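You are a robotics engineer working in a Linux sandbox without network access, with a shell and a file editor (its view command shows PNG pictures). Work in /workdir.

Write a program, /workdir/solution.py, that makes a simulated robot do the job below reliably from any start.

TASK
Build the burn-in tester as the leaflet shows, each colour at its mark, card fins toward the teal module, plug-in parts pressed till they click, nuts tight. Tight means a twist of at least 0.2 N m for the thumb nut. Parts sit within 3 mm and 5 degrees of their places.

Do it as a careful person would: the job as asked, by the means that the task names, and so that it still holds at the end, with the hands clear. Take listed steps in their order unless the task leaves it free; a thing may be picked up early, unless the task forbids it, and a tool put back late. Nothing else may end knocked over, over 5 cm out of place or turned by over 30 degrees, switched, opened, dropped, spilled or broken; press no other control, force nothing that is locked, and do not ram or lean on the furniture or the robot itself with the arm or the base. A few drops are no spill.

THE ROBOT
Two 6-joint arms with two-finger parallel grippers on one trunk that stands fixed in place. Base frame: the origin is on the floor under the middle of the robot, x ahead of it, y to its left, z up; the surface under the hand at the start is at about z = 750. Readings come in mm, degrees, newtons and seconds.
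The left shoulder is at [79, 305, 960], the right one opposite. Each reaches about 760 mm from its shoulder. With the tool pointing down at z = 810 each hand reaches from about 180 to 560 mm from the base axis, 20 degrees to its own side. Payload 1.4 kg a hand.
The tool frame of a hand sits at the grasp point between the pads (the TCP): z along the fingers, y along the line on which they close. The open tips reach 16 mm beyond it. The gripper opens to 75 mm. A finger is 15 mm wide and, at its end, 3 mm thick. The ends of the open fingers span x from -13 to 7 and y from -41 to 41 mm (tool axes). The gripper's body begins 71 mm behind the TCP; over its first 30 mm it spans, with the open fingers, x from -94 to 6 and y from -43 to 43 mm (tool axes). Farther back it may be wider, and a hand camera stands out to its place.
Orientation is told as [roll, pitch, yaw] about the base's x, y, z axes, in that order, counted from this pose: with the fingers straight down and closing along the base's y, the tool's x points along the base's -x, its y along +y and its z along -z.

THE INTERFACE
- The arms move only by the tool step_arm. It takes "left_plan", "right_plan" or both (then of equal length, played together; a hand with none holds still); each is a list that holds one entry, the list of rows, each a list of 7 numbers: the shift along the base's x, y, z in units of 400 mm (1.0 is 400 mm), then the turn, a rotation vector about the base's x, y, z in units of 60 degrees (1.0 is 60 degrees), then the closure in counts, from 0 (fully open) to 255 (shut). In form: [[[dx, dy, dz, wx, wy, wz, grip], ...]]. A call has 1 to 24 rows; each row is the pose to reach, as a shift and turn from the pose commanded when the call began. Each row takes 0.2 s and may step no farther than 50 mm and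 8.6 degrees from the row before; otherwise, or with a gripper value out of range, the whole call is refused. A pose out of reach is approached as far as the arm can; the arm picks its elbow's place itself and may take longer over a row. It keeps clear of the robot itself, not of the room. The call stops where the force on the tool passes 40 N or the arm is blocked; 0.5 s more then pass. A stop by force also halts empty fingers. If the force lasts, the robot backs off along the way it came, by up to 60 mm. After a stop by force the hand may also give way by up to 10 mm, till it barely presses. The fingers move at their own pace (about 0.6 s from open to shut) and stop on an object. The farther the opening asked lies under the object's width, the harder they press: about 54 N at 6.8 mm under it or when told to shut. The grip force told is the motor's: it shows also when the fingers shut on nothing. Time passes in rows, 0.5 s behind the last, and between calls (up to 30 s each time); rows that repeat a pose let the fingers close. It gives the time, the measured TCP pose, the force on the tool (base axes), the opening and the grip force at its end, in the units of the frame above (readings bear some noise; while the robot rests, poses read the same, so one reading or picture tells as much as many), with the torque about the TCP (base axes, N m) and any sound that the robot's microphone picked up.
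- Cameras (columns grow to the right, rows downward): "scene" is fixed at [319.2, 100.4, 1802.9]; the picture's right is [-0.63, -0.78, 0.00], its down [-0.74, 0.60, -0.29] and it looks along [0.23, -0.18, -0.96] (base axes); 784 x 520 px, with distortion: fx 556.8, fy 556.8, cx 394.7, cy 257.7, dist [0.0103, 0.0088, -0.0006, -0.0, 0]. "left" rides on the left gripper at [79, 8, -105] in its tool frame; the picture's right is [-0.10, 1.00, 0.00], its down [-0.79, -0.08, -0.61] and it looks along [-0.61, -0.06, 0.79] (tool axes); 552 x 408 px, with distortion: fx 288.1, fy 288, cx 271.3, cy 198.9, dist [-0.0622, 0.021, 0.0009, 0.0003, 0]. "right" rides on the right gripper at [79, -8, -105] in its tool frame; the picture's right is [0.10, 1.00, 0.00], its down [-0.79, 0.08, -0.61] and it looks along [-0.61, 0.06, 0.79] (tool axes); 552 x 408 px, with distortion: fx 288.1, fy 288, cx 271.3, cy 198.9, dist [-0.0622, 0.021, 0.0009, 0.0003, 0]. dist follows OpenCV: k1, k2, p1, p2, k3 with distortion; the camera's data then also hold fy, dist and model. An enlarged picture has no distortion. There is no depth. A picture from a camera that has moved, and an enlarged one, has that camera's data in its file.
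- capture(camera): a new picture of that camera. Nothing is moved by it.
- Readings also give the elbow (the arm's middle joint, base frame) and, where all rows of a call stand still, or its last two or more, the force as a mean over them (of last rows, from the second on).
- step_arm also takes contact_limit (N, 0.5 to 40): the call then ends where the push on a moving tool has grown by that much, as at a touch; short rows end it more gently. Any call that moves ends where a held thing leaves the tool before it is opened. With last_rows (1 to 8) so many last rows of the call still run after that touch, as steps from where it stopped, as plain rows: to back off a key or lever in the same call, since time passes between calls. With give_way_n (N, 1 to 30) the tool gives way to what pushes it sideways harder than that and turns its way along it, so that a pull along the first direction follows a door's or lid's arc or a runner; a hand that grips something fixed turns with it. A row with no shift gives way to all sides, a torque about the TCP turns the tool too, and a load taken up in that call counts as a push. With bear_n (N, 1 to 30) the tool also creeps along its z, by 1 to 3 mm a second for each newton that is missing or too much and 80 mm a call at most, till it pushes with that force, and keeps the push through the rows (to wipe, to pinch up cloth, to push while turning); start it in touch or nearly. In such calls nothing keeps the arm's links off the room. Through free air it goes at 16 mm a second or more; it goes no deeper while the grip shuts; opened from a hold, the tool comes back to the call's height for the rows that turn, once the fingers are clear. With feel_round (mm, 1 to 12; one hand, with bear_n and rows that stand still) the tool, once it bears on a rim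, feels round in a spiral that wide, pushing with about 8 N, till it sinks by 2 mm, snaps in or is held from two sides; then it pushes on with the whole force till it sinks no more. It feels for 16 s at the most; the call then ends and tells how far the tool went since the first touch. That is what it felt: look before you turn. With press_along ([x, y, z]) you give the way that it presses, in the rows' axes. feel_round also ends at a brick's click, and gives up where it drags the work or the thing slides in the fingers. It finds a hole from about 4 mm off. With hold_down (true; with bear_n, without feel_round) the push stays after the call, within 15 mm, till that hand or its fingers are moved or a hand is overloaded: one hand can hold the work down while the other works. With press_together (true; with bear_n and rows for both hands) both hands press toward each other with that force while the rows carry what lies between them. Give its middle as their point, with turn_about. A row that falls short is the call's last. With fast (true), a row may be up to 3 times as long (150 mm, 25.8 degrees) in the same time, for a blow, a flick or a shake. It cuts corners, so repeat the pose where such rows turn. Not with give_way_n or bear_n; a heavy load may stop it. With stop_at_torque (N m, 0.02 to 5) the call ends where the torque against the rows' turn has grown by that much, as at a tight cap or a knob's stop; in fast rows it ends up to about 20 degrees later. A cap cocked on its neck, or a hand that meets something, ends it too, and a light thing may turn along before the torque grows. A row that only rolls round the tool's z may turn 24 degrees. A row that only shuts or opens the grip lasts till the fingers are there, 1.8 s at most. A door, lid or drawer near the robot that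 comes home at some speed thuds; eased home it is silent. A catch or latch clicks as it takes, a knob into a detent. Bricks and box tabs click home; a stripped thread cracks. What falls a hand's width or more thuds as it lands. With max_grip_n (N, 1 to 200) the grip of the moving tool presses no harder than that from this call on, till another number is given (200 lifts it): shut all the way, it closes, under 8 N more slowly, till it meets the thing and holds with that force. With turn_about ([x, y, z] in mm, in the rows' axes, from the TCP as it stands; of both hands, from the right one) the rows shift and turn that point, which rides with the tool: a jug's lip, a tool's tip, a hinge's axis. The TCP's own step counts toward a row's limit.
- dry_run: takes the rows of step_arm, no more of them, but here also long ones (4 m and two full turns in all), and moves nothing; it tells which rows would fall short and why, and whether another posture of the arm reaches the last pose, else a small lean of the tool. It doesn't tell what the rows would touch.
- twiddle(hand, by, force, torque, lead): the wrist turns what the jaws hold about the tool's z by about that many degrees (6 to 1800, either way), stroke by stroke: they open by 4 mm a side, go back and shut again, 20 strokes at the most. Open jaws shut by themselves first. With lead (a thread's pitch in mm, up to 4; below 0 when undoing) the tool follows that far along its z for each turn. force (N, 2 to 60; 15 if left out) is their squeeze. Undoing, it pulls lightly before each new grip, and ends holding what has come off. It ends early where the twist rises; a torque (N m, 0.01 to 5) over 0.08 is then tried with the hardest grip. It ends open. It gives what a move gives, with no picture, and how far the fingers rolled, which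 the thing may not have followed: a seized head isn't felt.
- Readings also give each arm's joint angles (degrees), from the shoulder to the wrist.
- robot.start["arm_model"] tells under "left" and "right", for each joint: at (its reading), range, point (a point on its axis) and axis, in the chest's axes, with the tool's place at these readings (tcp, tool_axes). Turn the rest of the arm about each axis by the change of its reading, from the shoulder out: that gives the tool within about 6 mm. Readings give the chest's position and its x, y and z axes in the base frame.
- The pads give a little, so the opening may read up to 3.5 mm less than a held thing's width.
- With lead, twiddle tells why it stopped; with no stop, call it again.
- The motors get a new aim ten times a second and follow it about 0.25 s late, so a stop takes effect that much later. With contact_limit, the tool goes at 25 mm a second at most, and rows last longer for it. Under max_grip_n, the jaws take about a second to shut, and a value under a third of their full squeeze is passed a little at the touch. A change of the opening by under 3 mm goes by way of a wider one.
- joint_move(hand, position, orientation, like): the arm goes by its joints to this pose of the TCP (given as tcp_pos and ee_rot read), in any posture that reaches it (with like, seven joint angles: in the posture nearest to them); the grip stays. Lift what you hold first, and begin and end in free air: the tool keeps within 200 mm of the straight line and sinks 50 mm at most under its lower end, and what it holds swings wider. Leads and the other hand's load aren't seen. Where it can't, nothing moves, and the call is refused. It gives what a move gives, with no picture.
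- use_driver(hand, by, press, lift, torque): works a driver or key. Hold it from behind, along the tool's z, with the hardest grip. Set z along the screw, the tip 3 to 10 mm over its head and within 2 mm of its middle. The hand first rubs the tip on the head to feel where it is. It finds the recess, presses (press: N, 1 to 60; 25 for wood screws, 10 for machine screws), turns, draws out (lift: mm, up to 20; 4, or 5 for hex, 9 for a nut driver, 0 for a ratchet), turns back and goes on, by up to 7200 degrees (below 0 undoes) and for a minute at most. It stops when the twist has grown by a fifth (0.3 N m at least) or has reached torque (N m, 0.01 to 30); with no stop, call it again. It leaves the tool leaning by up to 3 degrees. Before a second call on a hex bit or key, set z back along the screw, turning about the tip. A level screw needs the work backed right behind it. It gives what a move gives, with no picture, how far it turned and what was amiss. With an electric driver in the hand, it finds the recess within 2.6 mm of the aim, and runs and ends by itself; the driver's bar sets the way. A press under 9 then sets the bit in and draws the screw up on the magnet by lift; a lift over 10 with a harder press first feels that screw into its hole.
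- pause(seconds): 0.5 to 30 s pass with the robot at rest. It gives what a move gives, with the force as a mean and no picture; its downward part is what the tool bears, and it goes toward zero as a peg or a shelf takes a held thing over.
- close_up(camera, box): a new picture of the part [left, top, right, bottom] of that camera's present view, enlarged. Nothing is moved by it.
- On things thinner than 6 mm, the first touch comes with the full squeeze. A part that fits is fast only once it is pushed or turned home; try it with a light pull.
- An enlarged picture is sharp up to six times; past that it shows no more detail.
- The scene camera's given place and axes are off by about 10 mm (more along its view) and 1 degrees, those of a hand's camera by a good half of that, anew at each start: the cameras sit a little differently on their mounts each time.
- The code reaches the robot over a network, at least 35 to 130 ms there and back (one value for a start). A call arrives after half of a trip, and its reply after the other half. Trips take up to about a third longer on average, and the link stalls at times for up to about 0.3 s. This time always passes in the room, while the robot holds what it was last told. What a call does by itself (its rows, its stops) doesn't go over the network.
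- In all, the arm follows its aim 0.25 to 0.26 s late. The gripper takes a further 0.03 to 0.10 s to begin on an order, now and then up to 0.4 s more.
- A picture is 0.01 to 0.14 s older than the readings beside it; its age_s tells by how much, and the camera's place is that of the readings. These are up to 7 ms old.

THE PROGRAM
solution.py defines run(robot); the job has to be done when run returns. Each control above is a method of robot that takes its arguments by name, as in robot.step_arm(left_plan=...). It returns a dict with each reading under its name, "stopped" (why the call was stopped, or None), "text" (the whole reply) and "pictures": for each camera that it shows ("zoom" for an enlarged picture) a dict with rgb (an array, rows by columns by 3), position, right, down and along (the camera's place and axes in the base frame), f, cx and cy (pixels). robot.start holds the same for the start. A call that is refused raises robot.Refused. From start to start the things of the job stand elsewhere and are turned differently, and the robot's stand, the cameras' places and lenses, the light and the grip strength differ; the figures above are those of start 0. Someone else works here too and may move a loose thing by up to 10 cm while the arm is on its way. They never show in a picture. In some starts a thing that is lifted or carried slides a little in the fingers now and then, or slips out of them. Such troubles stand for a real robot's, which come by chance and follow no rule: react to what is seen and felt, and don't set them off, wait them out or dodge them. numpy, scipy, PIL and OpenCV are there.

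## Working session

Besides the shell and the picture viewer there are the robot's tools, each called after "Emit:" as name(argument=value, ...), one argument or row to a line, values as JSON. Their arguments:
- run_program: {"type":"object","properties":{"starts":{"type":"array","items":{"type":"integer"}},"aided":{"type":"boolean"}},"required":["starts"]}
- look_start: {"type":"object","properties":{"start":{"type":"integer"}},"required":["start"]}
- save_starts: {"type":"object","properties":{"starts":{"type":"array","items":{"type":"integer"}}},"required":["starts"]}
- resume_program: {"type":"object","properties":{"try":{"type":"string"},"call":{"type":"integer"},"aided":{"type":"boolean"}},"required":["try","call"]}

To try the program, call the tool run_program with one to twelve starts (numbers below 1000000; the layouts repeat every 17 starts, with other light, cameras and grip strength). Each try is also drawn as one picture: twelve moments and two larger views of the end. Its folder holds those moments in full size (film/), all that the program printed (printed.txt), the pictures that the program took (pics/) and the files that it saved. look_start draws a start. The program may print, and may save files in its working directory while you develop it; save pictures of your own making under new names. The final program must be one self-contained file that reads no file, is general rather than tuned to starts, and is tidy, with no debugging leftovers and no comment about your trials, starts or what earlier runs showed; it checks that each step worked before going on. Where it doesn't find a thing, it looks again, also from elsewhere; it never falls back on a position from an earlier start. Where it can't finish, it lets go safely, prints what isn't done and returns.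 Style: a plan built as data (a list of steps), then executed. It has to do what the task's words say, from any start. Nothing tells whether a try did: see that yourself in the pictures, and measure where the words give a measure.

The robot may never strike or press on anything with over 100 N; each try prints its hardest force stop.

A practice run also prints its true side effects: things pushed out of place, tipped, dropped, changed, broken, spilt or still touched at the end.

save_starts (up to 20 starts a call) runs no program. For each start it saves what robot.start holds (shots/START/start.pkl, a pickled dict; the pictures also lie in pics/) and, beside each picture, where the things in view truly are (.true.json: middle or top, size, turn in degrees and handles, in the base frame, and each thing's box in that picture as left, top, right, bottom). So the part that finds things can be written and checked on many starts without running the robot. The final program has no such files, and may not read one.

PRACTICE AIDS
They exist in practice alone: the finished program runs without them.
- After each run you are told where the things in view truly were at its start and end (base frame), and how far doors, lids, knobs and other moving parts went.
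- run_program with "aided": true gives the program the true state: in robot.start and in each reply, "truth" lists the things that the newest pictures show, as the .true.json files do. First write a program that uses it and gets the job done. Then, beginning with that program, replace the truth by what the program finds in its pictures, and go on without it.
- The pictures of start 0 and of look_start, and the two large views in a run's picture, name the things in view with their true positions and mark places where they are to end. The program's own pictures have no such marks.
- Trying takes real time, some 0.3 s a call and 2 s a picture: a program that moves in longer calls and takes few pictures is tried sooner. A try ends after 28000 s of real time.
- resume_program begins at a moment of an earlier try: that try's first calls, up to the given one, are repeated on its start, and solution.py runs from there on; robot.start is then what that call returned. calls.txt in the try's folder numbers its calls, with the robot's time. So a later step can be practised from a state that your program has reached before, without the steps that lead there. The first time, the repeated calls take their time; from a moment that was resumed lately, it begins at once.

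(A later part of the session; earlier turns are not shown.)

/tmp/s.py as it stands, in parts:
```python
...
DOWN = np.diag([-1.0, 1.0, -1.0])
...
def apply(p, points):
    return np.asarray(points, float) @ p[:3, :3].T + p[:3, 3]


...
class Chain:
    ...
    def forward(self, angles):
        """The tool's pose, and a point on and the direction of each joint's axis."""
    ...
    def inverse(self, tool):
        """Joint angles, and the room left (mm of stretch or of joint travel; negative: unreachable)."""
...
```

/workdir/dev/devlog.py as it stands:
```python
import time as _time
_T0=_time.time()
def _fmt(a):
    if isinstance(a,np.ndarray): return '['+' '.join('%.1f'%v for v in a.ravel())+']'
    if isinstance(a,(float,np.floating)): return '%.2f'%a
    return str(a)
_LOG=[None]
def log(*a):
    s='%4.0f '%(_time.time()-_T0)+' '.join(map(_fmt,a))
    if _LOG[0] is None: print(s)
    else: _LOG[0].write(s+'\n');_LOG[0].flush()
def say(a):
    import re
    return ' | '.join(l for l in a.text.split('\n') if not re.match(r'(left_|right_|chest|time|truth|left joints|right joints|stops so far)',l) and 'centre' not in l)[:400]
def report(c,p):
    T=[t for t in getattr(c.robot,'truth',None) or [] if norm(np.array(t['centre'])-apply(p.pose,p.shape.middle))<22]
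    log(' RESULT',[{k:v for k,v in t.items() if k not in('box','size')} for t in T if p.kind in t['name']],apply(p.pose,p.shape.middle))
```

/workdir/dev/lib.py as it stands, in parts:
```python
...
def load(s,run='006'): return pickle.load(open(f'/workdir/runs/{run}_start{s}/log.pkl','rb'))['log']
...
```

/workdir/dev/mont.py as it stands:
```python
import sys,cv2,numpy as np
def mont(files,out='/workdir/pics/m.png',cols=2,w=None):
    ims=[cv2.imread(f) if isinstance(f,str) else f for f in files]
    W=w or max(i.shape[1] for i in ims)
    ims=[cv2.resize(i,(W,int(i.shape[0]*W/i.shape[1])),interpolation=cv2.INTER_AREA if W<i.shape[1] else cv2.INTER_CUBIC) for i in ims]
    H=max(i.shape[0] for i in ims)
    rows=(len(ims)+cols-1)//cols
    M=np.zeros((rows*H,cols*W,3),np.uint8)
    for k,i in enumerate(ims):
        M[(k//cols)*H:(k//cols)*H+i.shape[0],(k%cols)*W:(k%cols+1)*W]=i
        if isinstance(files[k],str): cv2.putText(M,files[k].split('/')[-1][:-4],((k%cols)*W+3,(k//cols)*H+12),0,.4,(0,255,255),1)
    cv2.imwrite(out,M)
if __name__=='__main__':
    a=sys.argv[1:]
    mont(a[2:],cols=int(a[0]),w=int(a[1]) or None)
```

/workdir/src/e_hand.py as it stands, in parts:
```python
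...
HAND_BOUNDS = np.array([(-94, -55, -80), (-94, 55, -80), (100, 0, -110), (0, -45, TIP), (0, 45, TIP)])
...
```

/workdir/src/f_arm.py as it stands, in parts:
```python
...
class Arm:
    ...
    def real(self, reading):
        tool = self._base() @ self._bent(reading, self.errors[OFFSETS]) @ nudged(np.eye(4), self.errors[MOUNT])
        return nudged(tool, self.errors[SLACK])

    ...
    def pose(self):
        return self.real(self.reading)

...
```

View /workdir/runs/031_start39/film.png

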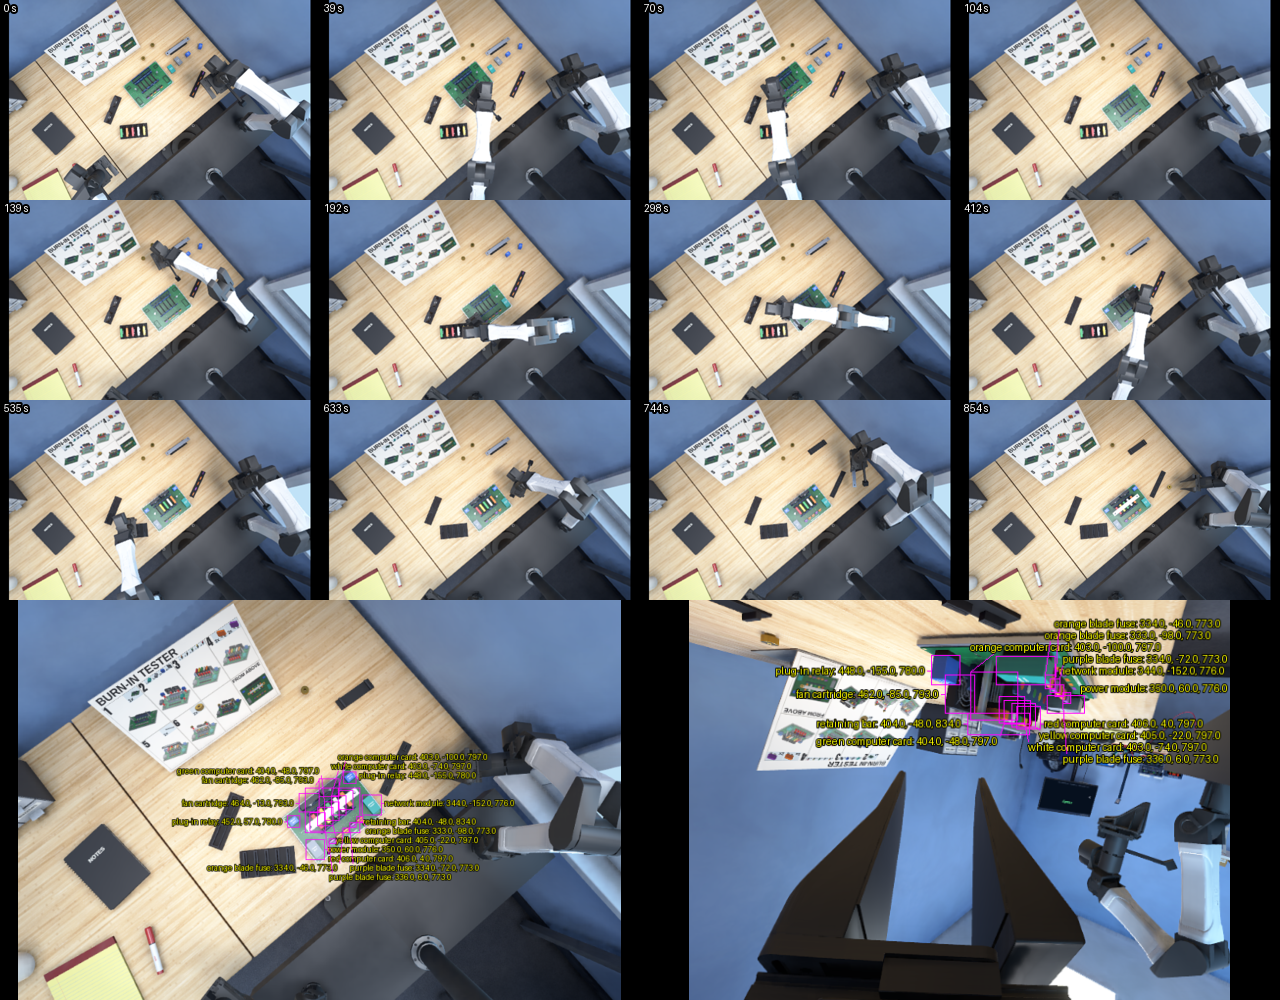

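```bash
cd /workdir; ls runs/031_start39/film; grep -n bench runs/031_start*/log.txt | grep -v STEP; cat dev/lib.py; cat dev/feas.py; cat dev/py; cat > dev/w1.py <<'E'
import sys;sys.path.insert(0,'/workdir/dev')
from h import *
c=pickle.load(open('/workdir/runs/031_start39/ck_fail21.pkl','rb'))
a=c.arms['right']
for p,r in (([291.4,-371.8,803.1],[-6.9,-48.4,54.8]),([291.6,-366.3,854.7],[-7.2,-51.1,56.0]),([286.5,-361.6,884.8],[-24.4,-60.1,74.7])):
    t=pose(p,Rotation.from_euler('xyz',r,degrees=True).as_matrix()@DOWN)
    an,room=a.chain.inverse(t)
    print(an.round(),room,a.room(a.real(t)),a.wall);print(a.chain.forward(an)[1].round(), apply(t,HAND_BOUNDS).round())
E
dev/py /workdir/dev/w1.py
```

```text
00_0s.png
01_39s.png
02_70s.png
03_104s.png
04_139s.png
05_192s.png
06_298s.png
07_412s.png
08_535s.png
09_633s.png
10_744s.png
11_854s.png
runs/031_start36/log.txt:27: 103 bench 230.00 -540.00
runs/031_start38/log.txt:27: 121 bench 210.00 -535.00
runs/031_start39/log.txt:27: 106 bench 225.00 -540.00
runs/031_start40/log.txt:27:  98 bench 205.00 -535.00
runs/031_start41/log.txt:27: 100 bench 225.00 -540.00
runs/031_start42/log.txt:27: 109 bench 220.00 -580.00
runs/031_start43/log.txt:27: 117 bench 220.00 -580.00
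runs/031_start44/log.txt:27: 107 bench 225.00 -580.00
runs/031_start45/log.txt:28: 107 bench 220.00 -595.00
runs/031_start46/log.txt:27: 115 bench 220.00 -585.00
runs/031_start47/log.txt:27: 117 bench 220.00 -575.00
runs/031_start48/log.txt:27: 100 bench 210.00 -575.00
import os,glob,sys,pickle,time
for _f in sorted(glob.glob('/workdir/src/*.py')): exec(compile(open(_f).read(),_f,'exec'))
exec(open('/workdir/dev/devlog.py').read())
np.set_printoptions(precision=2,suppress=True,linewidth=200)
from mont import mont
def load(s,run='006'): return pickle.load(open(f'/workdir/runs/{run}_start{s}/log.pkl','rb'))['log']
def draw(view,bodies,scale=1,gamma=.7,im=None,flip=False,crop=None):
    im=cv2.resize((255*(view.rgb/255.)**gamma).astype(np.uint8)[...,::-1],None,fx=scale,fy=scale,interpolation=cv2.INTER_CUBIC)
    for k,(s,p) in enumerate(bodies):
        e=Edges(view,s,p,[b for j,b in enumerate(bodies) if j!=k],limit=9000)
        if not e.count: continue
        px,n=e.locate(p)
        for q,nn,pa in zip(px,n,e.painted):
            t=nn[::-1]*(1,-1);c=(q+.5)*scale-.5
            cv2.line(im,tuple(((c-t*1.2)*16).astype(int)),tuple(((c+t*1.2)*16).astype(int)),(0,0,255) if pa else (255,255,0),1,cv2.LINE_AA,4)
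    if crop is not None: im=im[int(crop[1]*scale):int(crop[3]*scale),int(crop[0]*scale):int(crop[2]*scale)]
    return cv2.rotate(im,cv2.ROTATE_180) if flip else im
def tune(make,par,data,free=None,iters=3,fixed=(),spread=(20,20,20,4,4,4),reach=3,pw=.3):
    """data: list of [view,pose,others]; bundle-adjusts shape parameters"""
    par=dict(par);names=[k for k in (free or par) if k not in fixed]
    for it in range(iters):
        S=make(par);alts=[]
        for k in names:
            q=dict(par);q[k]+=1e-3;alts.append(make(q))
        H=np.eye(len(names)+1)*pw;g=np.zeros(len(names)+1);rs=[]
        for d in data:
            v,p=d[0],d[1];oth=d[2] if len(d)>2 else ()
            sp=d[3] if len(d)>3 else spread
            f=fit_shape([v],S,p,sp,oth,reaches=(3,2,2));p=d[1]=f.pose
            e=Edges(v,S,p,oth,limit=9000)
            if e.count<8: continue
            e.learn_colours(p);px,n,off,w=e.measure(p,reach);Jp=e.slopes(p,n)
            eye=apply(inv(p),v.pose[:3,3]);base=S.outline(eye)[0];cols=[]
            for a in alts:
                o=a.outline(eye)[0]
                cols.append((((o-base)[e.index]@p[:3,:3].T)*Jp[:,:3]).sum(1)/1e-3 if len(o)==len(base) else np.zeros(e.count))
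            Jq=np.array(cols+[np.sign(e.step.sum(1))*0]).T
            w=w/(1+(off/1.)**2);rs.append(np.sqrt((w*off**2).sum()/w.sum()))
            A=Jp.T@(Jp*w[:,None])+np.diag(1/np.maximum(sp,1e-3)**2);B=Jq.T@(Jp*w[:,None])
            H+=Jq.T@(Jq*w[:,None])-B@np.linalg.solve(A,B.T);g+=Jq.T@(w*off)-B@np.linalg.solve(A,Jp.T@(w*off))
        x=np.linalg.solve(H,g)
        for k,dx in zip(names,x): par[k]+=float(np.clip(dx*1.3,-.8,.8))
    print('rms',np.round(rs,2));print({k:round(v,2) for k,v in par.items()})
    return par
def tool_of(r,h): return pose(r[h+'_tcp_pos'],Rotation.from_euler('xyz',r[h+'_ee_rot'],degrees=True).as_matrix()@DOWN)
KEPT=[]
def keep(tag,view,arm=None,**kw):
    os.makedirs('kept',exist_ok=True)
    KEPT.append(dict(tag=tag,rgb=view.rgb,f=view.f,centre=view.centre,pose=view.pose.copy(),blind=view.blind,tool=arm and arm.pose,side=arm and arm.side,gap=arm and arm.gap,**kw));pickle.dump(KEPT[-1],open('kept/%03d.pkl'%(len(KEPT)-1),'wb'));KEPT[-1]=None;return view
def dump(**kw): pickle.dump(dict(log=KEPT,**kw),open('log.pkl','wb'))
def unkeep(d):
    p=d['pose'];v=View(dict(rgb=d['rgb'],f=d['f'],cx=d['centre'][0],cy=d['centre'][1],position=p[:3,3],right=p[:3,0],down=p[:3,1],along=p[:3,2]));v.blind=d['blind'];v.d=d;v.tag=d['tag'];return v
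def views_of(run,pre=''): return [unkeep(d) for d in (pickle.load(open(f,'rb')) for f in sorted(glob.glob(f'/workdir/runs/{run}/kept/*.pkl'))) if d['tag'].startswith(pre)]
def pic(v,g=.7): return (255*(v.rgb/255.)**g).astype(np.uint8)[::-1,::-1,::-1]
def quiet(): _LOG[0]=open('log.txt','w')
def truth_things(r):
    out=[]
    for t in r['truth']:
        n=t['name'];c=t['centre'];p=flat(c[0],c[1],t['yaw']+90,t['foot_top_z'][0]);w=n.split()[0]
        s={'retaining':bar_shape,'fan':fan_shape,'plug-in':relay_shape,'network':lambda:module_shape('teal'),'power':lambda:module_shape('grey')}.get(w)
        s=s() if s else card_shape(w) if 'card' in n else fuse_shape(w) if 'fuse' in n else None
        if s: out.append(Thing(n,s,p))
    return out
def tune2(make,par,data,fixed=(),reaches=(10,8,6,5,4,3,3,2),pw=.15,cap=1.5):
    """data: [view,pose,others,spread,anchor]; priors stay anchored"""
    par=dict(par);names=[k for k in par if k not in fixed]
    for reach in reaches:
        S=make(par);alts=[make({**par,k:par[k]+1e-3}) for k in names]
        H=np.eye(len(names))*pw;g=np.zeros(len(names));rs=[];back=[]
        for d in data:
            v,p,oth,sp,anchor=d;e=Edges(v,S,p,oth,limit=9000)
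            if e.count<8: continue
            if reach<5: e.learn_colours(p)
            px,n,off,w=e.measure(p,reach);Jp=e.slopes(p,n)
            eye=apply(inv(p),v.pose[:3,3]);base=S.outline(eye)[0];cols=[]
            for a in alts:
                o=a.outline(eye)[0]
                cols.append((((o-base)[e.index]@p[:3,:3].T)*Jp[:,:3]).sum(1)/1e-3 if len(o)==len(base) else np.zeros(e.count))
            Jq=np.array(cols).T;w=w/(1+(off/(reach/2.5))**2);rs.append(np.sqrt((w*off**2).sum()/w.sum()));w=w/(1+w.sum()/100)
            P=np.diag(1/np.maximum(sp,1e-3)**2);A=Jp.T@(Jp*w[:,None])+P;B=Jq.T@(Jp*w[:,None]);b=Jp.T@(w*off)-P@between(anchor,p)
            H+=Jq.T@(Jq*w[:,None])-B@np.linalg.solve(A,B.T);g+=Jq.T@(w*off)-B@np.linalg.solve(A,b);back.append((d,A,B,b))
        x=np.clip(np.linalg.solve(H,g),-cap,cap)
        for k,dx in zip(names,x): par[k]+=float(dx)
        for d,A,B,b in back: d[1]=nudged(d[1],np.linalg.solve(A,b-B.T@x))
    print('rms',np.round(rs,2));print({k:round(v,2) for k,v in par.items()})
    return par
from lib import *
LAY=pickle.load(open('/workdir/dev/layouts.pkl','rb'))
def world(s):
    st=pickle.load(open(f'/workdir/shots/{s}/start.pkl','rb'))
    class R: start=st
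    c=Cell(R);L=LAY[s];c.chassis.pose=L['chassis'];c.scene.pose=L['camera']
    name={'retaining bar':'bar','fan cartridge':'fan','plug-in relay':'relay','power module':'grey module','network module':'teal module'}
    for t in L['things']:
        n=name.get(t['name']) or t['name'].split()[0]+' '+t['name'].split()[-1]
        q=[p for p in c.things if p.name==n and p.pose is None]
        if q: q[0].pose=flat(*t['centre'][:2],t['yaw']+90,t['foot_top_z'][0])
    for p,n in zip(c.of_kind('nut'),L['nuts']): p.pose=flat(*n[:2])
    K=lambda k:[p for p in c.of_kind(k) if p.pose is not None]
    def mid(ps): return flat(*np.mean([p.pose[:2,3] for p in ps],0),yaw_of(ps[0].pose))
    H=c.things[1:5];P=[mid(K('card')),mid(K('fan')),mid([p for p in K('fuse') if p.paint=='purple'])@pose((0,18,0)),mid(K('bar'))]
    for p in c.of_kind('card'): p.slot=pose((0,64-32*('green','orange','red','white','yellow').index(p.paint),4))
    for p,k in zip(c.of_kind('fuse'),(1,0,2,4,3)): p.slot=pose((0,72-36*k,4))
    for h,p in zip(H,P): c.put(h,p)
    c.arms['right'].wall=-535 if s==0 else -585;c.front=260 if s==0 else 213;c.walls=[(Shape([box('grey',(0,1000),(-300,0),(0,500))],100),flat(0,-535 if s==0 else -585))]
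    return c
def simulate(s):
    c=world(s);out=[];t=time.time();room,way=find_lane(c);out.append('lane %d -> y%d'%(room,way[-1][1,3]));c.put(c.chassis,way[-1]);A=list(c.arms.values())
    f=lambda g:'%s%d/%d%s'%(g.arm.side[0],g.width,g.tilt,'c%d'%g.cant if g.cant else '')
    for kind,seats in SEATS.items():
      for i in reversed(range(len(seats))):
        seat=pose(seats[i]);parts=[p for p in c.of_kind(kind) if p.holder is not c.chassis and(kind not in c.marks or p.paint==c.marks[kind][i])];arms=turning_arms(c,seat) if kind=='nut' else A;o=kind[:2]+':'
        for _ in range(4):
            goal=Station(c.chassis.pose@seat,parts[0].entry+25,7,21*(kind not in('bar','nut')))
            cost,g,p=min(((*best_grasp(grasps_of(p,arms),[Station(p.pose),goal],c.obstacles(p)),p) for p in parts),key=itemgetter(0))
            if g: o+=f(g)+"$%d"%cost;break
            parts.sort(key=lambda part:min(norm(part.pose[:2,3]-arm.chain.base) for arm in A));p=parts[0]
            sc,g,place=plan_staging(c,p,arms,goal)
            if g: o+="["+f(g)+"@%d,%d $%d]"%(*place[:2,3],sc);p.pose=flat(*place[:2,3],yaw_of(place)*(kind!='nut'));p.holder=None;continue
            g=plan_dragging(c,p)
            if not g: o+='FAIL';break
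            o+='{'+f(g)+'}';d=np.r_[g.arm.chain.base-p.pose[:2,3],0];p.pose=shifted(p.pose,55*d/norm(d))
        p.holder,p.slot=c.chassis,seat;c.put(c.chassis,c.chassis.pose)
        if kind not in('card','fuse') or '[' in o or 'F' in o or '{' in o: out.append(o)
    print(s,' '.join(out),'%.0fs'%(time.time()-t),flush=True)
if __name__=='__main__':
    for s in map(int,sys.argv[1:]): simulate(s)
#!/bin/bash
cd /workdir/dev; PYTHONPATH=/workdir/dev:$PYTHONPATH exec python "$@"
[-40.   8. 149.  18.  41. -90.] 102.09258986171301 32.141453840766076 -545.0
[[  60. -300.  919.]
 [  75. -313.  960.]
 [ 102. -336. 1222.]
 [ 216. -433. 1019.]
 [ 251. -463.  949.]
 [ 239. -418.  922.]] [[ 327. -399.  931.]
 [ 244. -328.  922.]
 [ 195. -485.  801.]
 [ 334. -392.  796.]
 [ 266. -334.  789.]]
[-41.  -2. 145.  35.  39. -92.] 102.02174702663507 30.847507804345923 -545.0
[[  60. -300.  919.]
 [  75. -313.  960.]
 [  67. -306. 1224.]
 [ 215. -436. 1066.]
 [ 248. -464.  994.]
 [ 237. -418.  970.]] [[ 324. -398.  982.]
 [ 240. -328.  973.]
 [ 198. -481.  845.]
 [ 335. -386.  848.]
 [ 266. -329.  841.]]
[ -49.   -2.  143.   50.   28. -116.] 9.291304544250295 9.294877569949563 -545.0
[[  60. -300.  919.]
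 [  73. -315.  960.]
 [  68. -309. 1224.]
 [ 201. -459. 1071.]
 [ 217. -478.  991.]
 [ 213. -426.  982.]] [[ 293. -401. 1014.]
 [ 207. -336.  991.]
 [ 207. -481.  848.]
 [ 331. -378.  887.]
 [ 261. -325.  868.]]
```

```bash
cd /workdir; cat dev/mont.py; python - <<'E'
import cv2,numpy as np
a=[cv2.imread(f'/workdir/runs/031_start39/film/{n}.png') for n in('00_0s','11_854s')]
print(a[0].shape)
h,w=a[0].shape[:2]
b=[cv2.resize(x[int(h*.15):int(h*.95),int(w*.6):],None,fx=2*784/w,fy=2*784/w,interpolation=cv2.INTER_CUBIC) for x in a]
cv2.imwrite('/workdir/pics/m.png',np.hstack(b))
E
```

```text
import sys,cv2,numpy as np
def mont(files,out='/workdir/pics/m.png',cols=2,w=None):
    ims=[cv2.imread(f) if isinstance(f,str) else f for f in files]
    W=w or max(i.shape[1] for i in ims)
    ims=[cv2.resize(i,(W,int(i.shape[0]*W/i.shape[1])),interpolation=cv2.INTER_AREA if W<i.shape[1] else cv2.INTER_CUBIC) for i in ims]
    H=max(i.shape[0] for i in ims)
    rows=(len(ims)+cols-1)//cols
    M=np.zeros((rows*H,cols*W,3),np.uint8)
    for k,i in enumerate(ims):
        M[(k//cols)*H:(k//cols)*H+i.shape[0],(k%cols)*W:(k%cols+1)*W]=i
        if isinstance(files[k],str): cv2.putText(M,files[k].split('/')[-1][:-4],((k%cols)*W+3,(k//cols)*H+12),0,.4,(0,255,255),1)
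    cv2.imwrite(out,M)
if __name__=='__main__':
    a=sys.argv[1:]
    mont(a[2:],cols=int(a[0]),w=int(a[1]) or None)
(400, 640, 3)
```

View /workdir/pics/m.png

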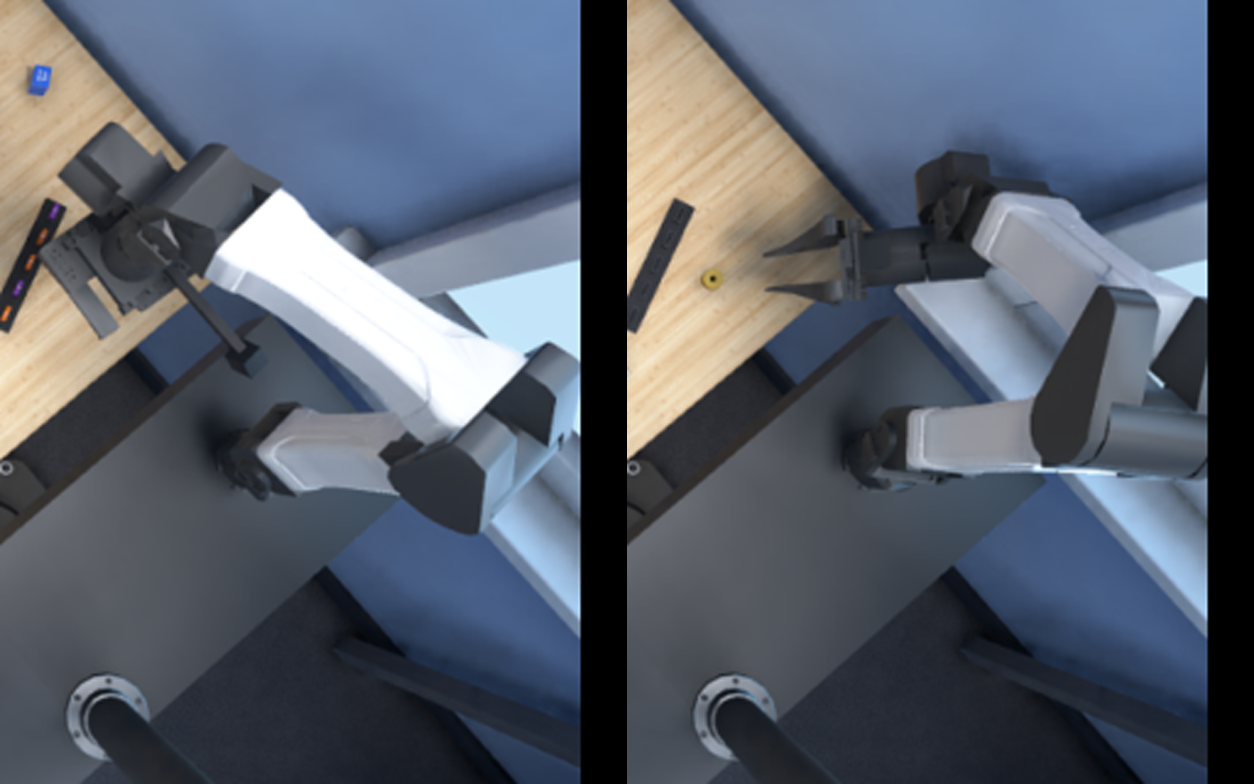

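```bash
cd /workdir; ls shots | tr '\n' ' '; python - <<'E'
import sys;sys.path.insert(0,'dev')
from mont import mont
import cv2,glob
ims=[]
for s in range(17):
    f=glob.glob(f'/workdir/shots/{s}/pics/*scene.png')[0];im=cv2.imread(f);cv2.putText(im,str(s),(10,50),0,1.6,(0,0,255),3);ims.append(im)
mont(ims,cols=4,w=440)
E
```

```text
0 1 10 11 12 13 14 15 16 2 3 4 5 6 7 8 9 
```

View /workdir/pics/m.png

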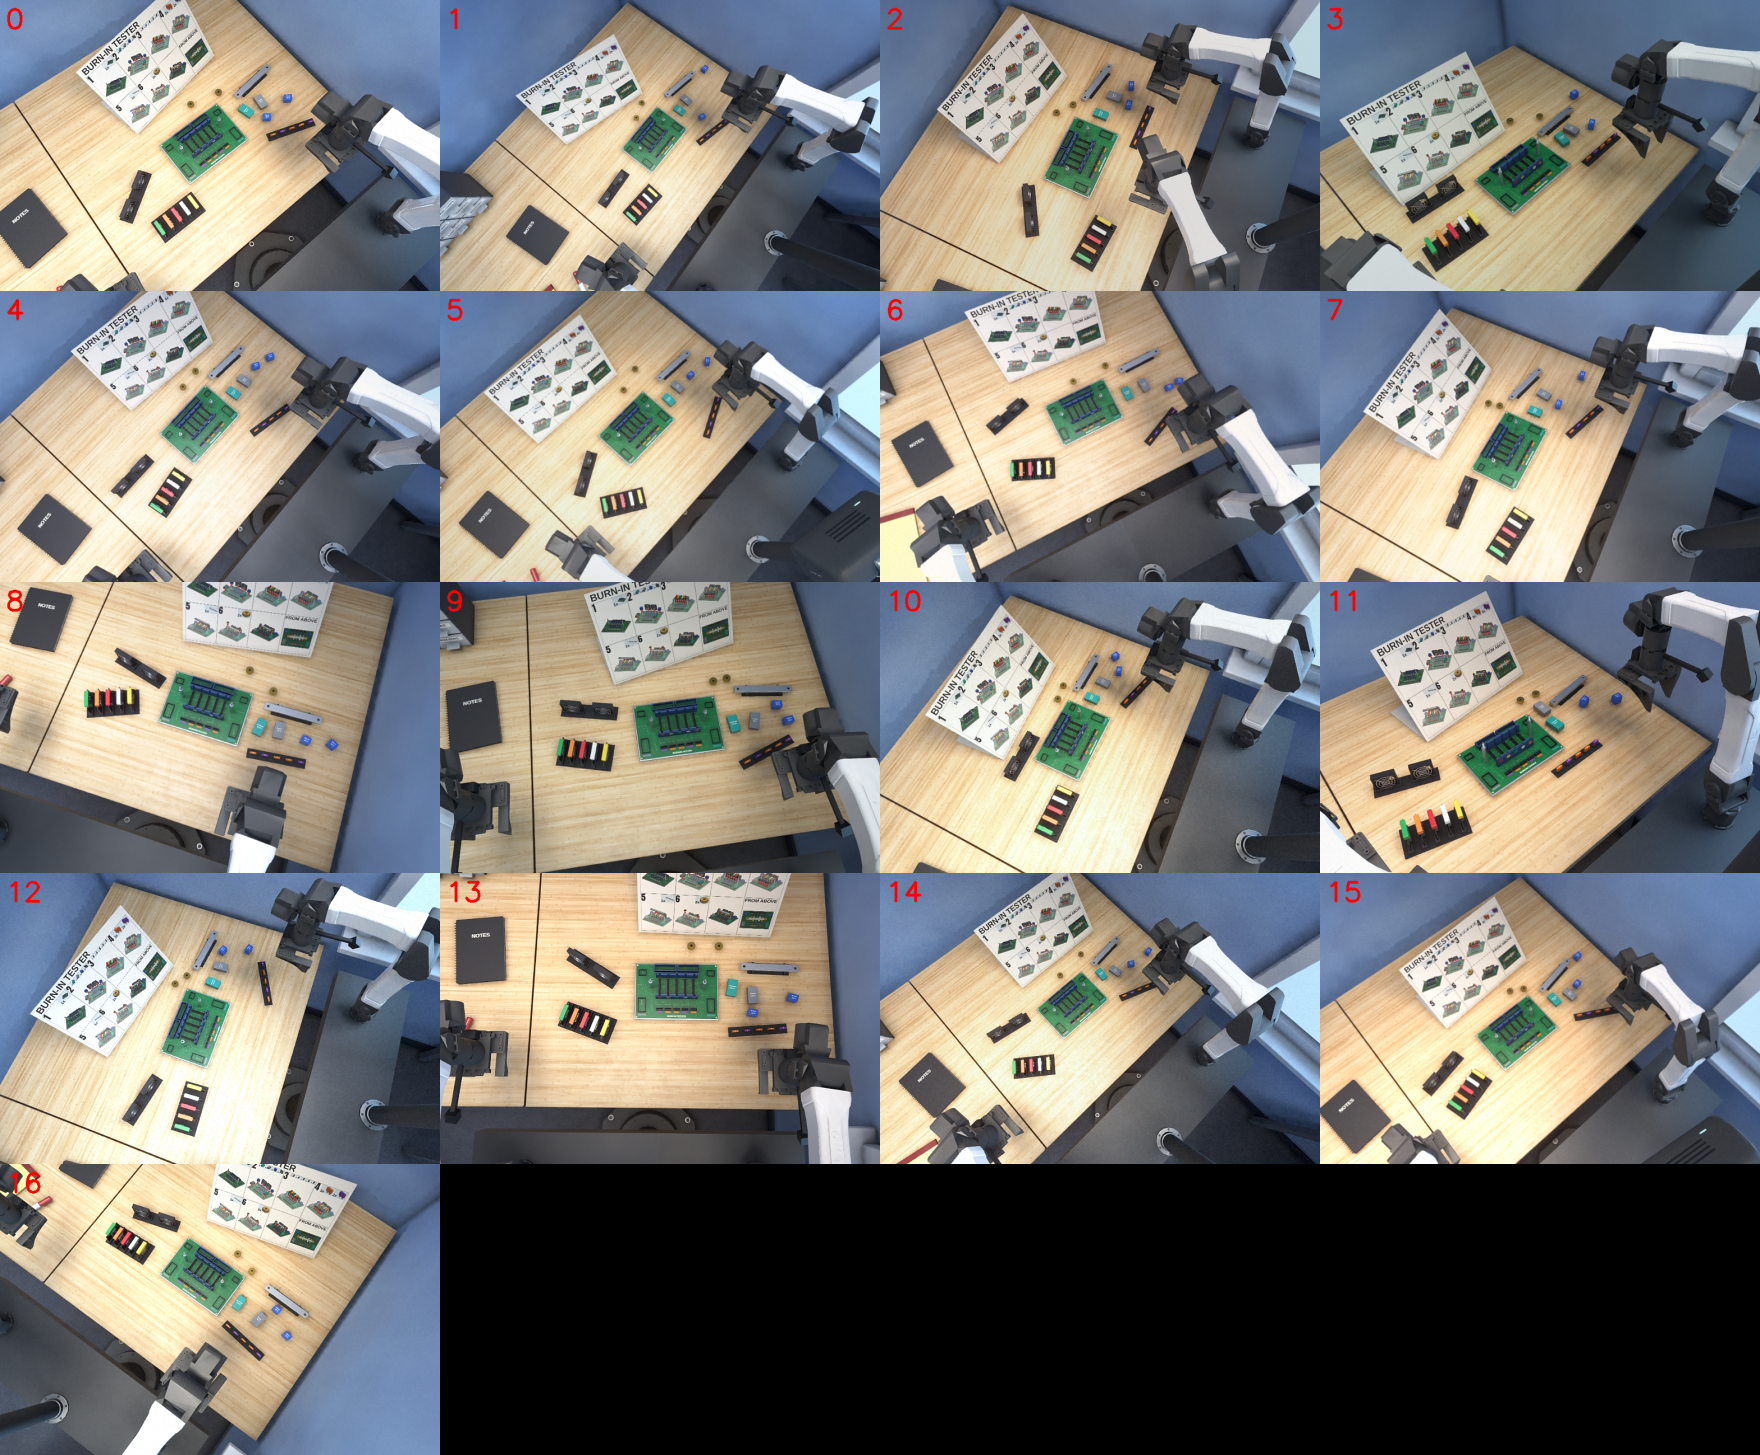

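```bash
cd /workdir; cp -r src src_bak5; cat dev/slides.py; python dev/slides.py 031 | cut -c1-200; python dev/slides.py 030 | cut -c1-200 | head -40; grep -H "== stage bar" runs/03*/log.txt | cut -c1-120
```

```text
import sys,re,glob
import numpy as np
for f in sorted(sum([glob.glob(f'/workdir/runs/{a}*/log.txt') for a in sys.argv[1:]],[])):
    cur='';out=[]
    for l in open(f):
        if ' == ' in l: cur=l[8:40].strip()
        m=re.search(r'(in hand|loose) ([\d.]+) \d+ \[(.*)\]',l)
        if m:
            v=np.array(m[3].split(),float)
            if float(m[2])>.6 and m[1]=='in hand' and (v[2]>2.2 or np.linalg.norm(v[:3])>4.5 or np.linalg.norm(v[3:])>2.5) and (not out or out[-1][0]!=cur): out.append((cur,m[1],m[2],m[3]))
    [print(f.split('/')[3],*o) for o in out]
031_start40 teal module right 30 21 6.06 in hand 0.99 0.7 -0.0 3.5 -0.2 1.3 0.1
031_start40 fan left 60 48 38.84 in hand 0.89 5.4 0.4 6.1 0.0 0.0 0.5
031_start40 green card left 11.70 12 0.00 in hand 0.62 0.9 0.2 -0.7 -0.3 0.6 3.7
031_start41 orange card left 11.70 21 17.14 in hand 0.92 0.6 0.2 2.6 -0.1 0.1 0.2
031_start42 fan left 60 40 14.00 in hand 0.99 1.7 0.4 2.3 -0.3 -0.1 0.2
031_start46 orange card left 11.70 35 26.25 in hand 0.99 1.9 0.1 3.6 -0.4 -0.3 -0.2
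031_start46 bar right 22 0 10.20 in hand 0.94 0.4 -0.0 2.3 0.1 -0.4 -0.1
031_start47 yellow card left 11.70 12 0.44 in hand 0.89 0.6 0.3 2.6 -0.5 -0.1 -0.3
031_start48 relay right 28 12 0.00 in hand 0.66 3.6 -0.4 9.0 0.2 0.2 -0.4
030_start24 fan left 60 40 18.92 in hand 0.82 1.7 0.9 -1.1 -1.5 2.4 -0.3
030_start24 yellow card left 11.70 12 0.00 in hand 0.61 0.1 3.2 -0.6 -2.9 -0.3 1.5
030_start24 red card left 11.70 12 12.19 in hand 0.63 -0.8 1.8 -0.2 -1.9 -0.2 2.2
030_start25 relay right 28 18 3.00 in hand 0.98 2.0 -0.6 -4.2 0.3 1.1 -1.1
030_start25 orange card left 11.70 30 21.34 in hand 0.94 -0.2 1.8 3.7 -1.3 0.2 0.8
030_start26 orange card left 11.70 30 20.62 in hand 0.96 -1.3 -0.0 2.6 0.2 0.2 0.4
030_start26 white card left 11.70 21 4.82 in hand 0.68 2.7 0.6 -7.4 -0.1 -1.5 0.6
030_start26 orange fuse right 18.80 18 34.3 in hand 0.91 1.8 -0.2 -4.4 0.2 -0.3 -0.4
030_start26 bar right 22 0 10.20 in hand 0.99 -0.2 0.1 2.7 0.0 -1.2 0.1
030_start28 white card left 11.70 18 3.00 in hand 0.97 1.2 1.5 -5.5 -1.2 -0.7 -0.0
030_start29 white card left 11.70 24 8.19 in hand 0.90 2.2 -0.6 3.7 0.8 0.4 -0.2
030_start29 orange fuse right 18.80 18 34.3 in hand 0.93 0.6 0.1 -5.0 -0.4 0.4 0.4
030_start30 relay right 28 18 3.00 in hand 1.00 -0.3 0.2 2.7 -0.3 -1.2 -0.1
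030_start30 fan left 60 40 14.00 in hand 1.00 2.4 -0.3 3.3 0.2 -0.7 -0.2
030_start30 fan left 60 40 20.18 in hand 0.90 6.3 0.1 5.3 -0.1 -0.4 0.0
030_start30 orange card left 11.70 35 25.04 in hand 0.84 -2.0 0.1 2.8 0.1 0.0 0.5
030_start30 white card left 11.70 24 7.28 in hand 0.92 1.4 1.8 -6.1 -1.2 -0.7 0.4
030_start31 white card left 11.70 21 4.70 in hand 0.84 0.9 1.2 -5.4 -0.7 -0.3 0.1
030_start31 nut left 24.50 0 6.00 in hand 0.68 0.3 -0.1 6.6 -0.1 1.0 -0.0
030_start33 fan left 60 44 24.93 in hand 0.74 2.0 1.1 -3.2 -2.3 2.7 -0.3
030_start33 white card left 11.70 21 4.81 in hand 0.90 -0.0 1.4 -4.6 -0.8 -2.4 0.4
030_start35 white card left 11.70 12 0.20 in hand 0.62 -0.3 1.1 -1.2 -1.3 -0.9 2.9
030_start35 green card left 11.70 12 0.00 in hand 0.84 -0.2 0.2 -0.5 0.2 -0.4 3.3
030_start35 bar right 22 0 31.62 in hand 0.94 2.2 0.1 4.4 0.0 -0.8 0.0
030_start37 fan left 60 40 28.87 in hand 0.74 1.9 0.2 -1.5 -2.3 1.1 -2.7
runs/030_start24/log.txt:1287 == stage bar right 12 -19 [440.0 -340.0 0.0 0.0 0.0 165.0]
runs/030_start25/log.txt:1296 == stage bar right 6 -16 [380.0 -340.0 0.0 -0.0 -0.0 -165.0]
runs/030_start26/log.txt:1663 == stage bar right 12 -21 [380.0 -340.0 0.0 -0.0 -0.0 -165.0]
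runs/030_start27/log.txt:1495 == stage bar right 0 -21 [380.0 -370.0 0.0 0.0 0.0 165.0]
runs/030_start28/log.txt:1494 == stage bar right 0 -19 [350.0 -310.0 0.0 0.0 0.0 15.0]
runs/030_start29/log.txt:1784 == stage bar right 0 -21 [290.0 -370.0 0.0 0.0 0.0 0.0]
runs/030_start30/log.txt:1430 == stage bar right 6 -21 [380.0 -340.0 0.0 0.0 0.0 0.0]
runs/030_start31/log.txt:1354 == stage bar right 0 -21 [350.0 -340.0 0.0 0.0 0.0 165.0]
runs/030_start32/log.txt:1372 == stage bar right 0 -16 [350.0 -370.0 0.0 0.0 0.0 150.0]
runs/030_start33/log.txt:1387 == stage bar right 12 31 [380.0 -340.0 0.0 0.0 0.0 0.0]
runs/030_start35/log.txt:1352 == stage bar right 0 -16 [560.0 -100.0 0.0 0.0 0.0 180.0]
runs/030_start37/log.txt:1480 == stage bar right 0 -19 [380.0 -340.0 0.0 0.0 0.0 0.0]
runs/031_start38/log.txt:1410 == stage bar right 0 -21 [560.0 -130.0 0.0 0.0 0.0 180.0]
runs/031_start39/log.txt:1295 == stage bar right 0 -19 [320.0 -370.0 0.0 -0.0 -0.0 -165.0]
runs/031_start40/log.txt:1507 == stage bar right 0 -19 [530.0 -70.0 0.0 0.0 0.0 180.0]
runs/031_start41/log.txt:1319 == stage bar right 12 -19 [530.0 -160.0 0.0 0.0 0.0 -15.0]
runs/031_start42/log.txt:1362 == stage bar right 6 -16 [380.0 -340.0 0.0 -0.0 -0.0 -165.0]
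runs/031_start43/log.txt:1303 == stage bar right 12 -21 [380.0 -340.0 0.0 -0.0 -0.0 -165.0]
runs/031_start44/log.txt:1307 == stage bar right 0 -21 [380.0 -370.0 0.0 0.0 0.0 165.0]
runs/031_start45/log.txt:1357 == stage bar right 0 -19 [350.0 -340.0 0.0 0.0 0.0 15.0]
runs/031_start46/log.txt:1356 == stage bar right 0 -21 [290.0 -340.0 0.0 0.0 0.0 0.0]
runs/031_start47/log.txt:1231 == stage bar right 6 -21 [350.0 -340.0 0.0 -0.0 -0.0 -165.0]
runs/031_start48/log.txt:1309 == stage bar right 0 -21 [350.0 -340.0 0.0 0.0 0.0 165.0]
```

```bash
cd /workdir; for r in 030_start28 031_start38 031_start40 031_start45; do echo "--- $r"; grep -A14 "== stage bar" runs/$r/log.txt | grep -v "miss right" | head -9 | cut -c1-150; done; for r in runs/03*; do n=$(grep "CHECKPOINT 20" $r/log.txt | awk '{print $4}'); [ -n "$n" ] && echo $r $(awk -v n=$n '$1>n && $1<n+25' $r/trace.txt | grep -A3 max_grip | head -4 | sed -E 's/.*-> t[0-9.]+ //; s/T\[[^]]*\]//; s/F\[[^]]*\]//' | sed -E '2,$s/\[[^]]*\]//g' | cut -c1-90 | tr '\n' '|'); done
```

```text
--- 030_start28
1494 == stage bar right 0 -19 [350.0 -310.0 0.0 0.0 0.0 15.0]
1502 inspect bar right 0.97 180 [-5.5 -6.3 0.8 0.0 -0.2 -0.5]
1506  at [0.4 0.0 1.8 -0.0 -0.1 0.1] [-13.6 1.3 2.7]
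1507  gripped [0.3 -0.2 2.1 0.0 -0.1 -0.3] 22.80
1512  lifted 22.80
1522  set down [0.2 -0.9 3.8 0.0 -0.1 0.2] [0.3 -0.3 7.4] 22.80
1527 ==  bar right 22 0 10.20
1531 inspect bar right 0.99 237 [-0.9 2.4 -0.7 0.0 0.0 0.4]
--- 031_start38
1410 == stage bar right 0 -21 [560.0 -130.0 0.0 0.0 0.0 180.0]
1420 inspect bar right 0.81 310 [2.5 -0.2 1.8 -0.0 -0.5 0.2]
1423  at [0.8 -1.2 1.8 0.3 -0.2 -0.2] [7.4 1.6 -0.5]
1424  gripped [1.0 -1.2 1.4 0.2 0.0 -0.2] 22.80
1428  lifted 0.00
1428 TROUBLE fit bar 1 of 1 the bar slipped out of the fingers
1432   resync right [1.8 1.2 5.6 0.1 -0.9 -0.1] [-0.2 0.9 2.2 0.1 -0.2 0.2]
1445   locate chassis 0.53 0.64 0.82 599 [397.6 -27.2 -0.0 -0.1 0.2 0.0]
1452   locate card rack 1.03 0.92 0.30 338 [476.3 199.3 -2.9 0.4 -0.0 8.0]
--- 031_start40
1507 == stage bar right 0 -19 [530.0 -70.0 0.0 0.0 0.0 180.0]
1518 inspect bar right 0.93 314 [2.3 -5.2 0.1 -0.1 -0.1 -0.2]
1519   resync right [-2.9 -0.9 -0.8 -0.1 0.3 -0.1] [-0.2 -0.7 -3.9 -0.0 0.2 -0.2]
1521  at [-0.0 -0.5 1.5 -0.1 -0.1 0.0] [-4.7 -0.2 1.8]
1523  gripped [2.1 -0.8 2.1 -0.1 -0.6 -0.1] 22.70
1526  lifted 0.00
1526 TROUBLE fit bar 1 of 1 the bar slipped out of the fingers
1530   resync right [1.7 0.8 5.2 -0.1 -0.9 0.1] [0.0 0.0 0.0 0.0 0.0 0.0]
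1535   resync right [-0.9 -0.9 -1.6 0.1 0.1 0.1] [0.5 -1.6 -3.4 0.4 -0.3 0.0]
--- 031_start45
1357 == stage bar right 0 -19 [350.0 -340.0 0.0 0.0 0.0 15.0]
1365 inspect bar right 0.95 265 [-5.1 -8.2 0.6 0.0 -0.1 -0.4]
1368  at [1.4 -1.1 2.2 -0.0 -0.2 0.0] [-9.8 2.5 0.3]
1371  gripped [1.3 -0.9 2.5 -0.0 -0.4 -0.1] 22.60
1375  lifted 22.60
1383  set down [-0.3 2.2 3.7 -0.1 -0.1 0.1] [-0.8 -0.3 5.0] 22.60
1387 ==  bar right 22 0 10.20
runs/030_start24 [646.3, -319.0, 778.3] [-20.7, -12.5, 78.4] g22.5/59.8 | g22.5/60.9 | g22.5/59.9 | g22.5/59.9 |
runs/030_start25 [634.4, -363.5, 776.5] [-16.4, -4.4, 92.8] g22.7/50.9 | g22.7/50.8 | g22.7/51.2 | g22.7/50.8 |
runs/030_start26 [655.5, -387.2, 775.5] [-20.7, -13.1, 84.0] g22.7/54.8 | g22.7/55.4 | g22.5/54.8 | g22.5/55.3 |
runs/030_start27 [650.4, -358.1, 775.6] [-19.8, 1.3, 88.5] g22.6/58.2 | g22.6/58.2 | g22.6/57.4 | g22.6/58.1 |
runs/030_start28 [654.2, -410.1, 782.3] [-22.6, -1.3, 99.5] g22.8/58.3 | g22.8/58.2 | g22.8/57.7 | g22.8/57.8 |
runs/030_start29 [648.4, -397.1, 779.2] [-21.8, 1.7, 85.8] g22.8/56.5 | g22.8/56.8 | g22.8/56.6 | g22.8/56.9 |
runs/030_start30 [650.3, -389.0, 774.3] [-20.6, -6.2, 91.0] g22.6/50.6 | g22.6/51.3 | g22.6/51.1 | g22.6/51.4 |
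runs/030_start31 [659.1, -377.9, 773.0] [-20.2, -1.8, 98.2] g22.6/60.1 | g22.6/59.8 | g22.6/60.2 | g22.6/60.2 |
runs/030_start32 [657.2, -368.4, 782.4] [-20.3, -0.4, 100.0] g22.6/55.5 | g22.6/54.9 | g22.6/54.9 | g22.6/55.1 |
runs/030_start33 [671.9, -391.9, 768.9] [28.1, -12.7, -96.5] g22.1/58.6 | g22.1/59.2 | g22.1/59.1 | g22.1/59.5 |
runs/030_start35 [641.5, -332.2, 781.2] [-19.9, -4.6, 76.6] g22.6/51.1 | g22.6/50.1 | g22.6/51.1 | g22.6/50.4 |
runs/030_start37 [651.9, -339.3, 784.0] [-21.9, 1.7, 93.3] g22.6/51.2 | g22.6/51.6 | g22.6/50.8 | g22.6/50.9 |
runs/031_start38 [658.2, -305.2, 777.7] [-22.7, -4.4, 83.6] g22.8/58.0 | g22.8/58.3 | g0.0/41.5 | g19.1/0.1 stopped in row 1 (right hand): the held thing left the tool; the commanded p|
runs/031_start39 [646.0, -344.1, 779.3] [-20.6, 0.8, 90.9] g22.8/57.9 | g22.8/57.6 | g22.8/58.5 | g22.8/58.0 |
runs/031_start40 [663.2, -337.9, 787.7] [-24.5, 0.8, 92.2] g22.7/56.7 | g0.0/44.0 | g0.0/44.2 stopped in row 2 (right hand): the held thing left the tool; the commanded p| g19.0/0.1 |
runs/031_start41 [643.1, -319.9, 779.2] [-19.8, -12.2, 77.9] g22.4/60.0 | g22.4/60.1 | g22.4/60.0 | g22.4/60.0 |
runs/031_start42 [633.8, -361.5, 776.1] [-16.7, -5.1, 92.3] g22.4/51.3 | g22.4/50.8 | g22.4/51.3 | g22.4/51.3 |
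runs/031_start43 [656.6, -388.6, 775.0] [-20.8, -12.9, 83.9] g22.6/55.1 | g22.6/55.1 | g22.6/55.2 | g22.6/55.3 |
runs/031_start44 [650.4, -360.8, 774.8] [-19.7, 1.1, 88.9] g22.6/57.5 | g22.6/58.1 | g22.6/57.9 | g22.6/57.5 |
runs/031_start45 [654.6, -411.1, 782.9] [-22.8, -1.1, 99.8] g22.6/57.6 | g22.6/57.8 | g22.6/57.6 | g22.6/58.2 |
runs/031_start46 [648.0, -397.6, 779.9] [-22.1, 1.4, 85.7] g22.6/56.6 | g22.6/56.5 | g22.6/56.7 | g22.6/57.1 |
runs/031_start47 [649.0, -391.2, 774.2] [-20.3, -5.7, 90.8] g22.6/51.0 | g22.6/50.5 | g22.6/50.7 | g22.6/50.2 |
runs/031_start48 [658.4, -376.9, 773.4] [-20.5, -2.3, 98.0] g22.6/60.0 | g22.6/60.1 | g22.6/60.2 | g22.6/59.7 |
```

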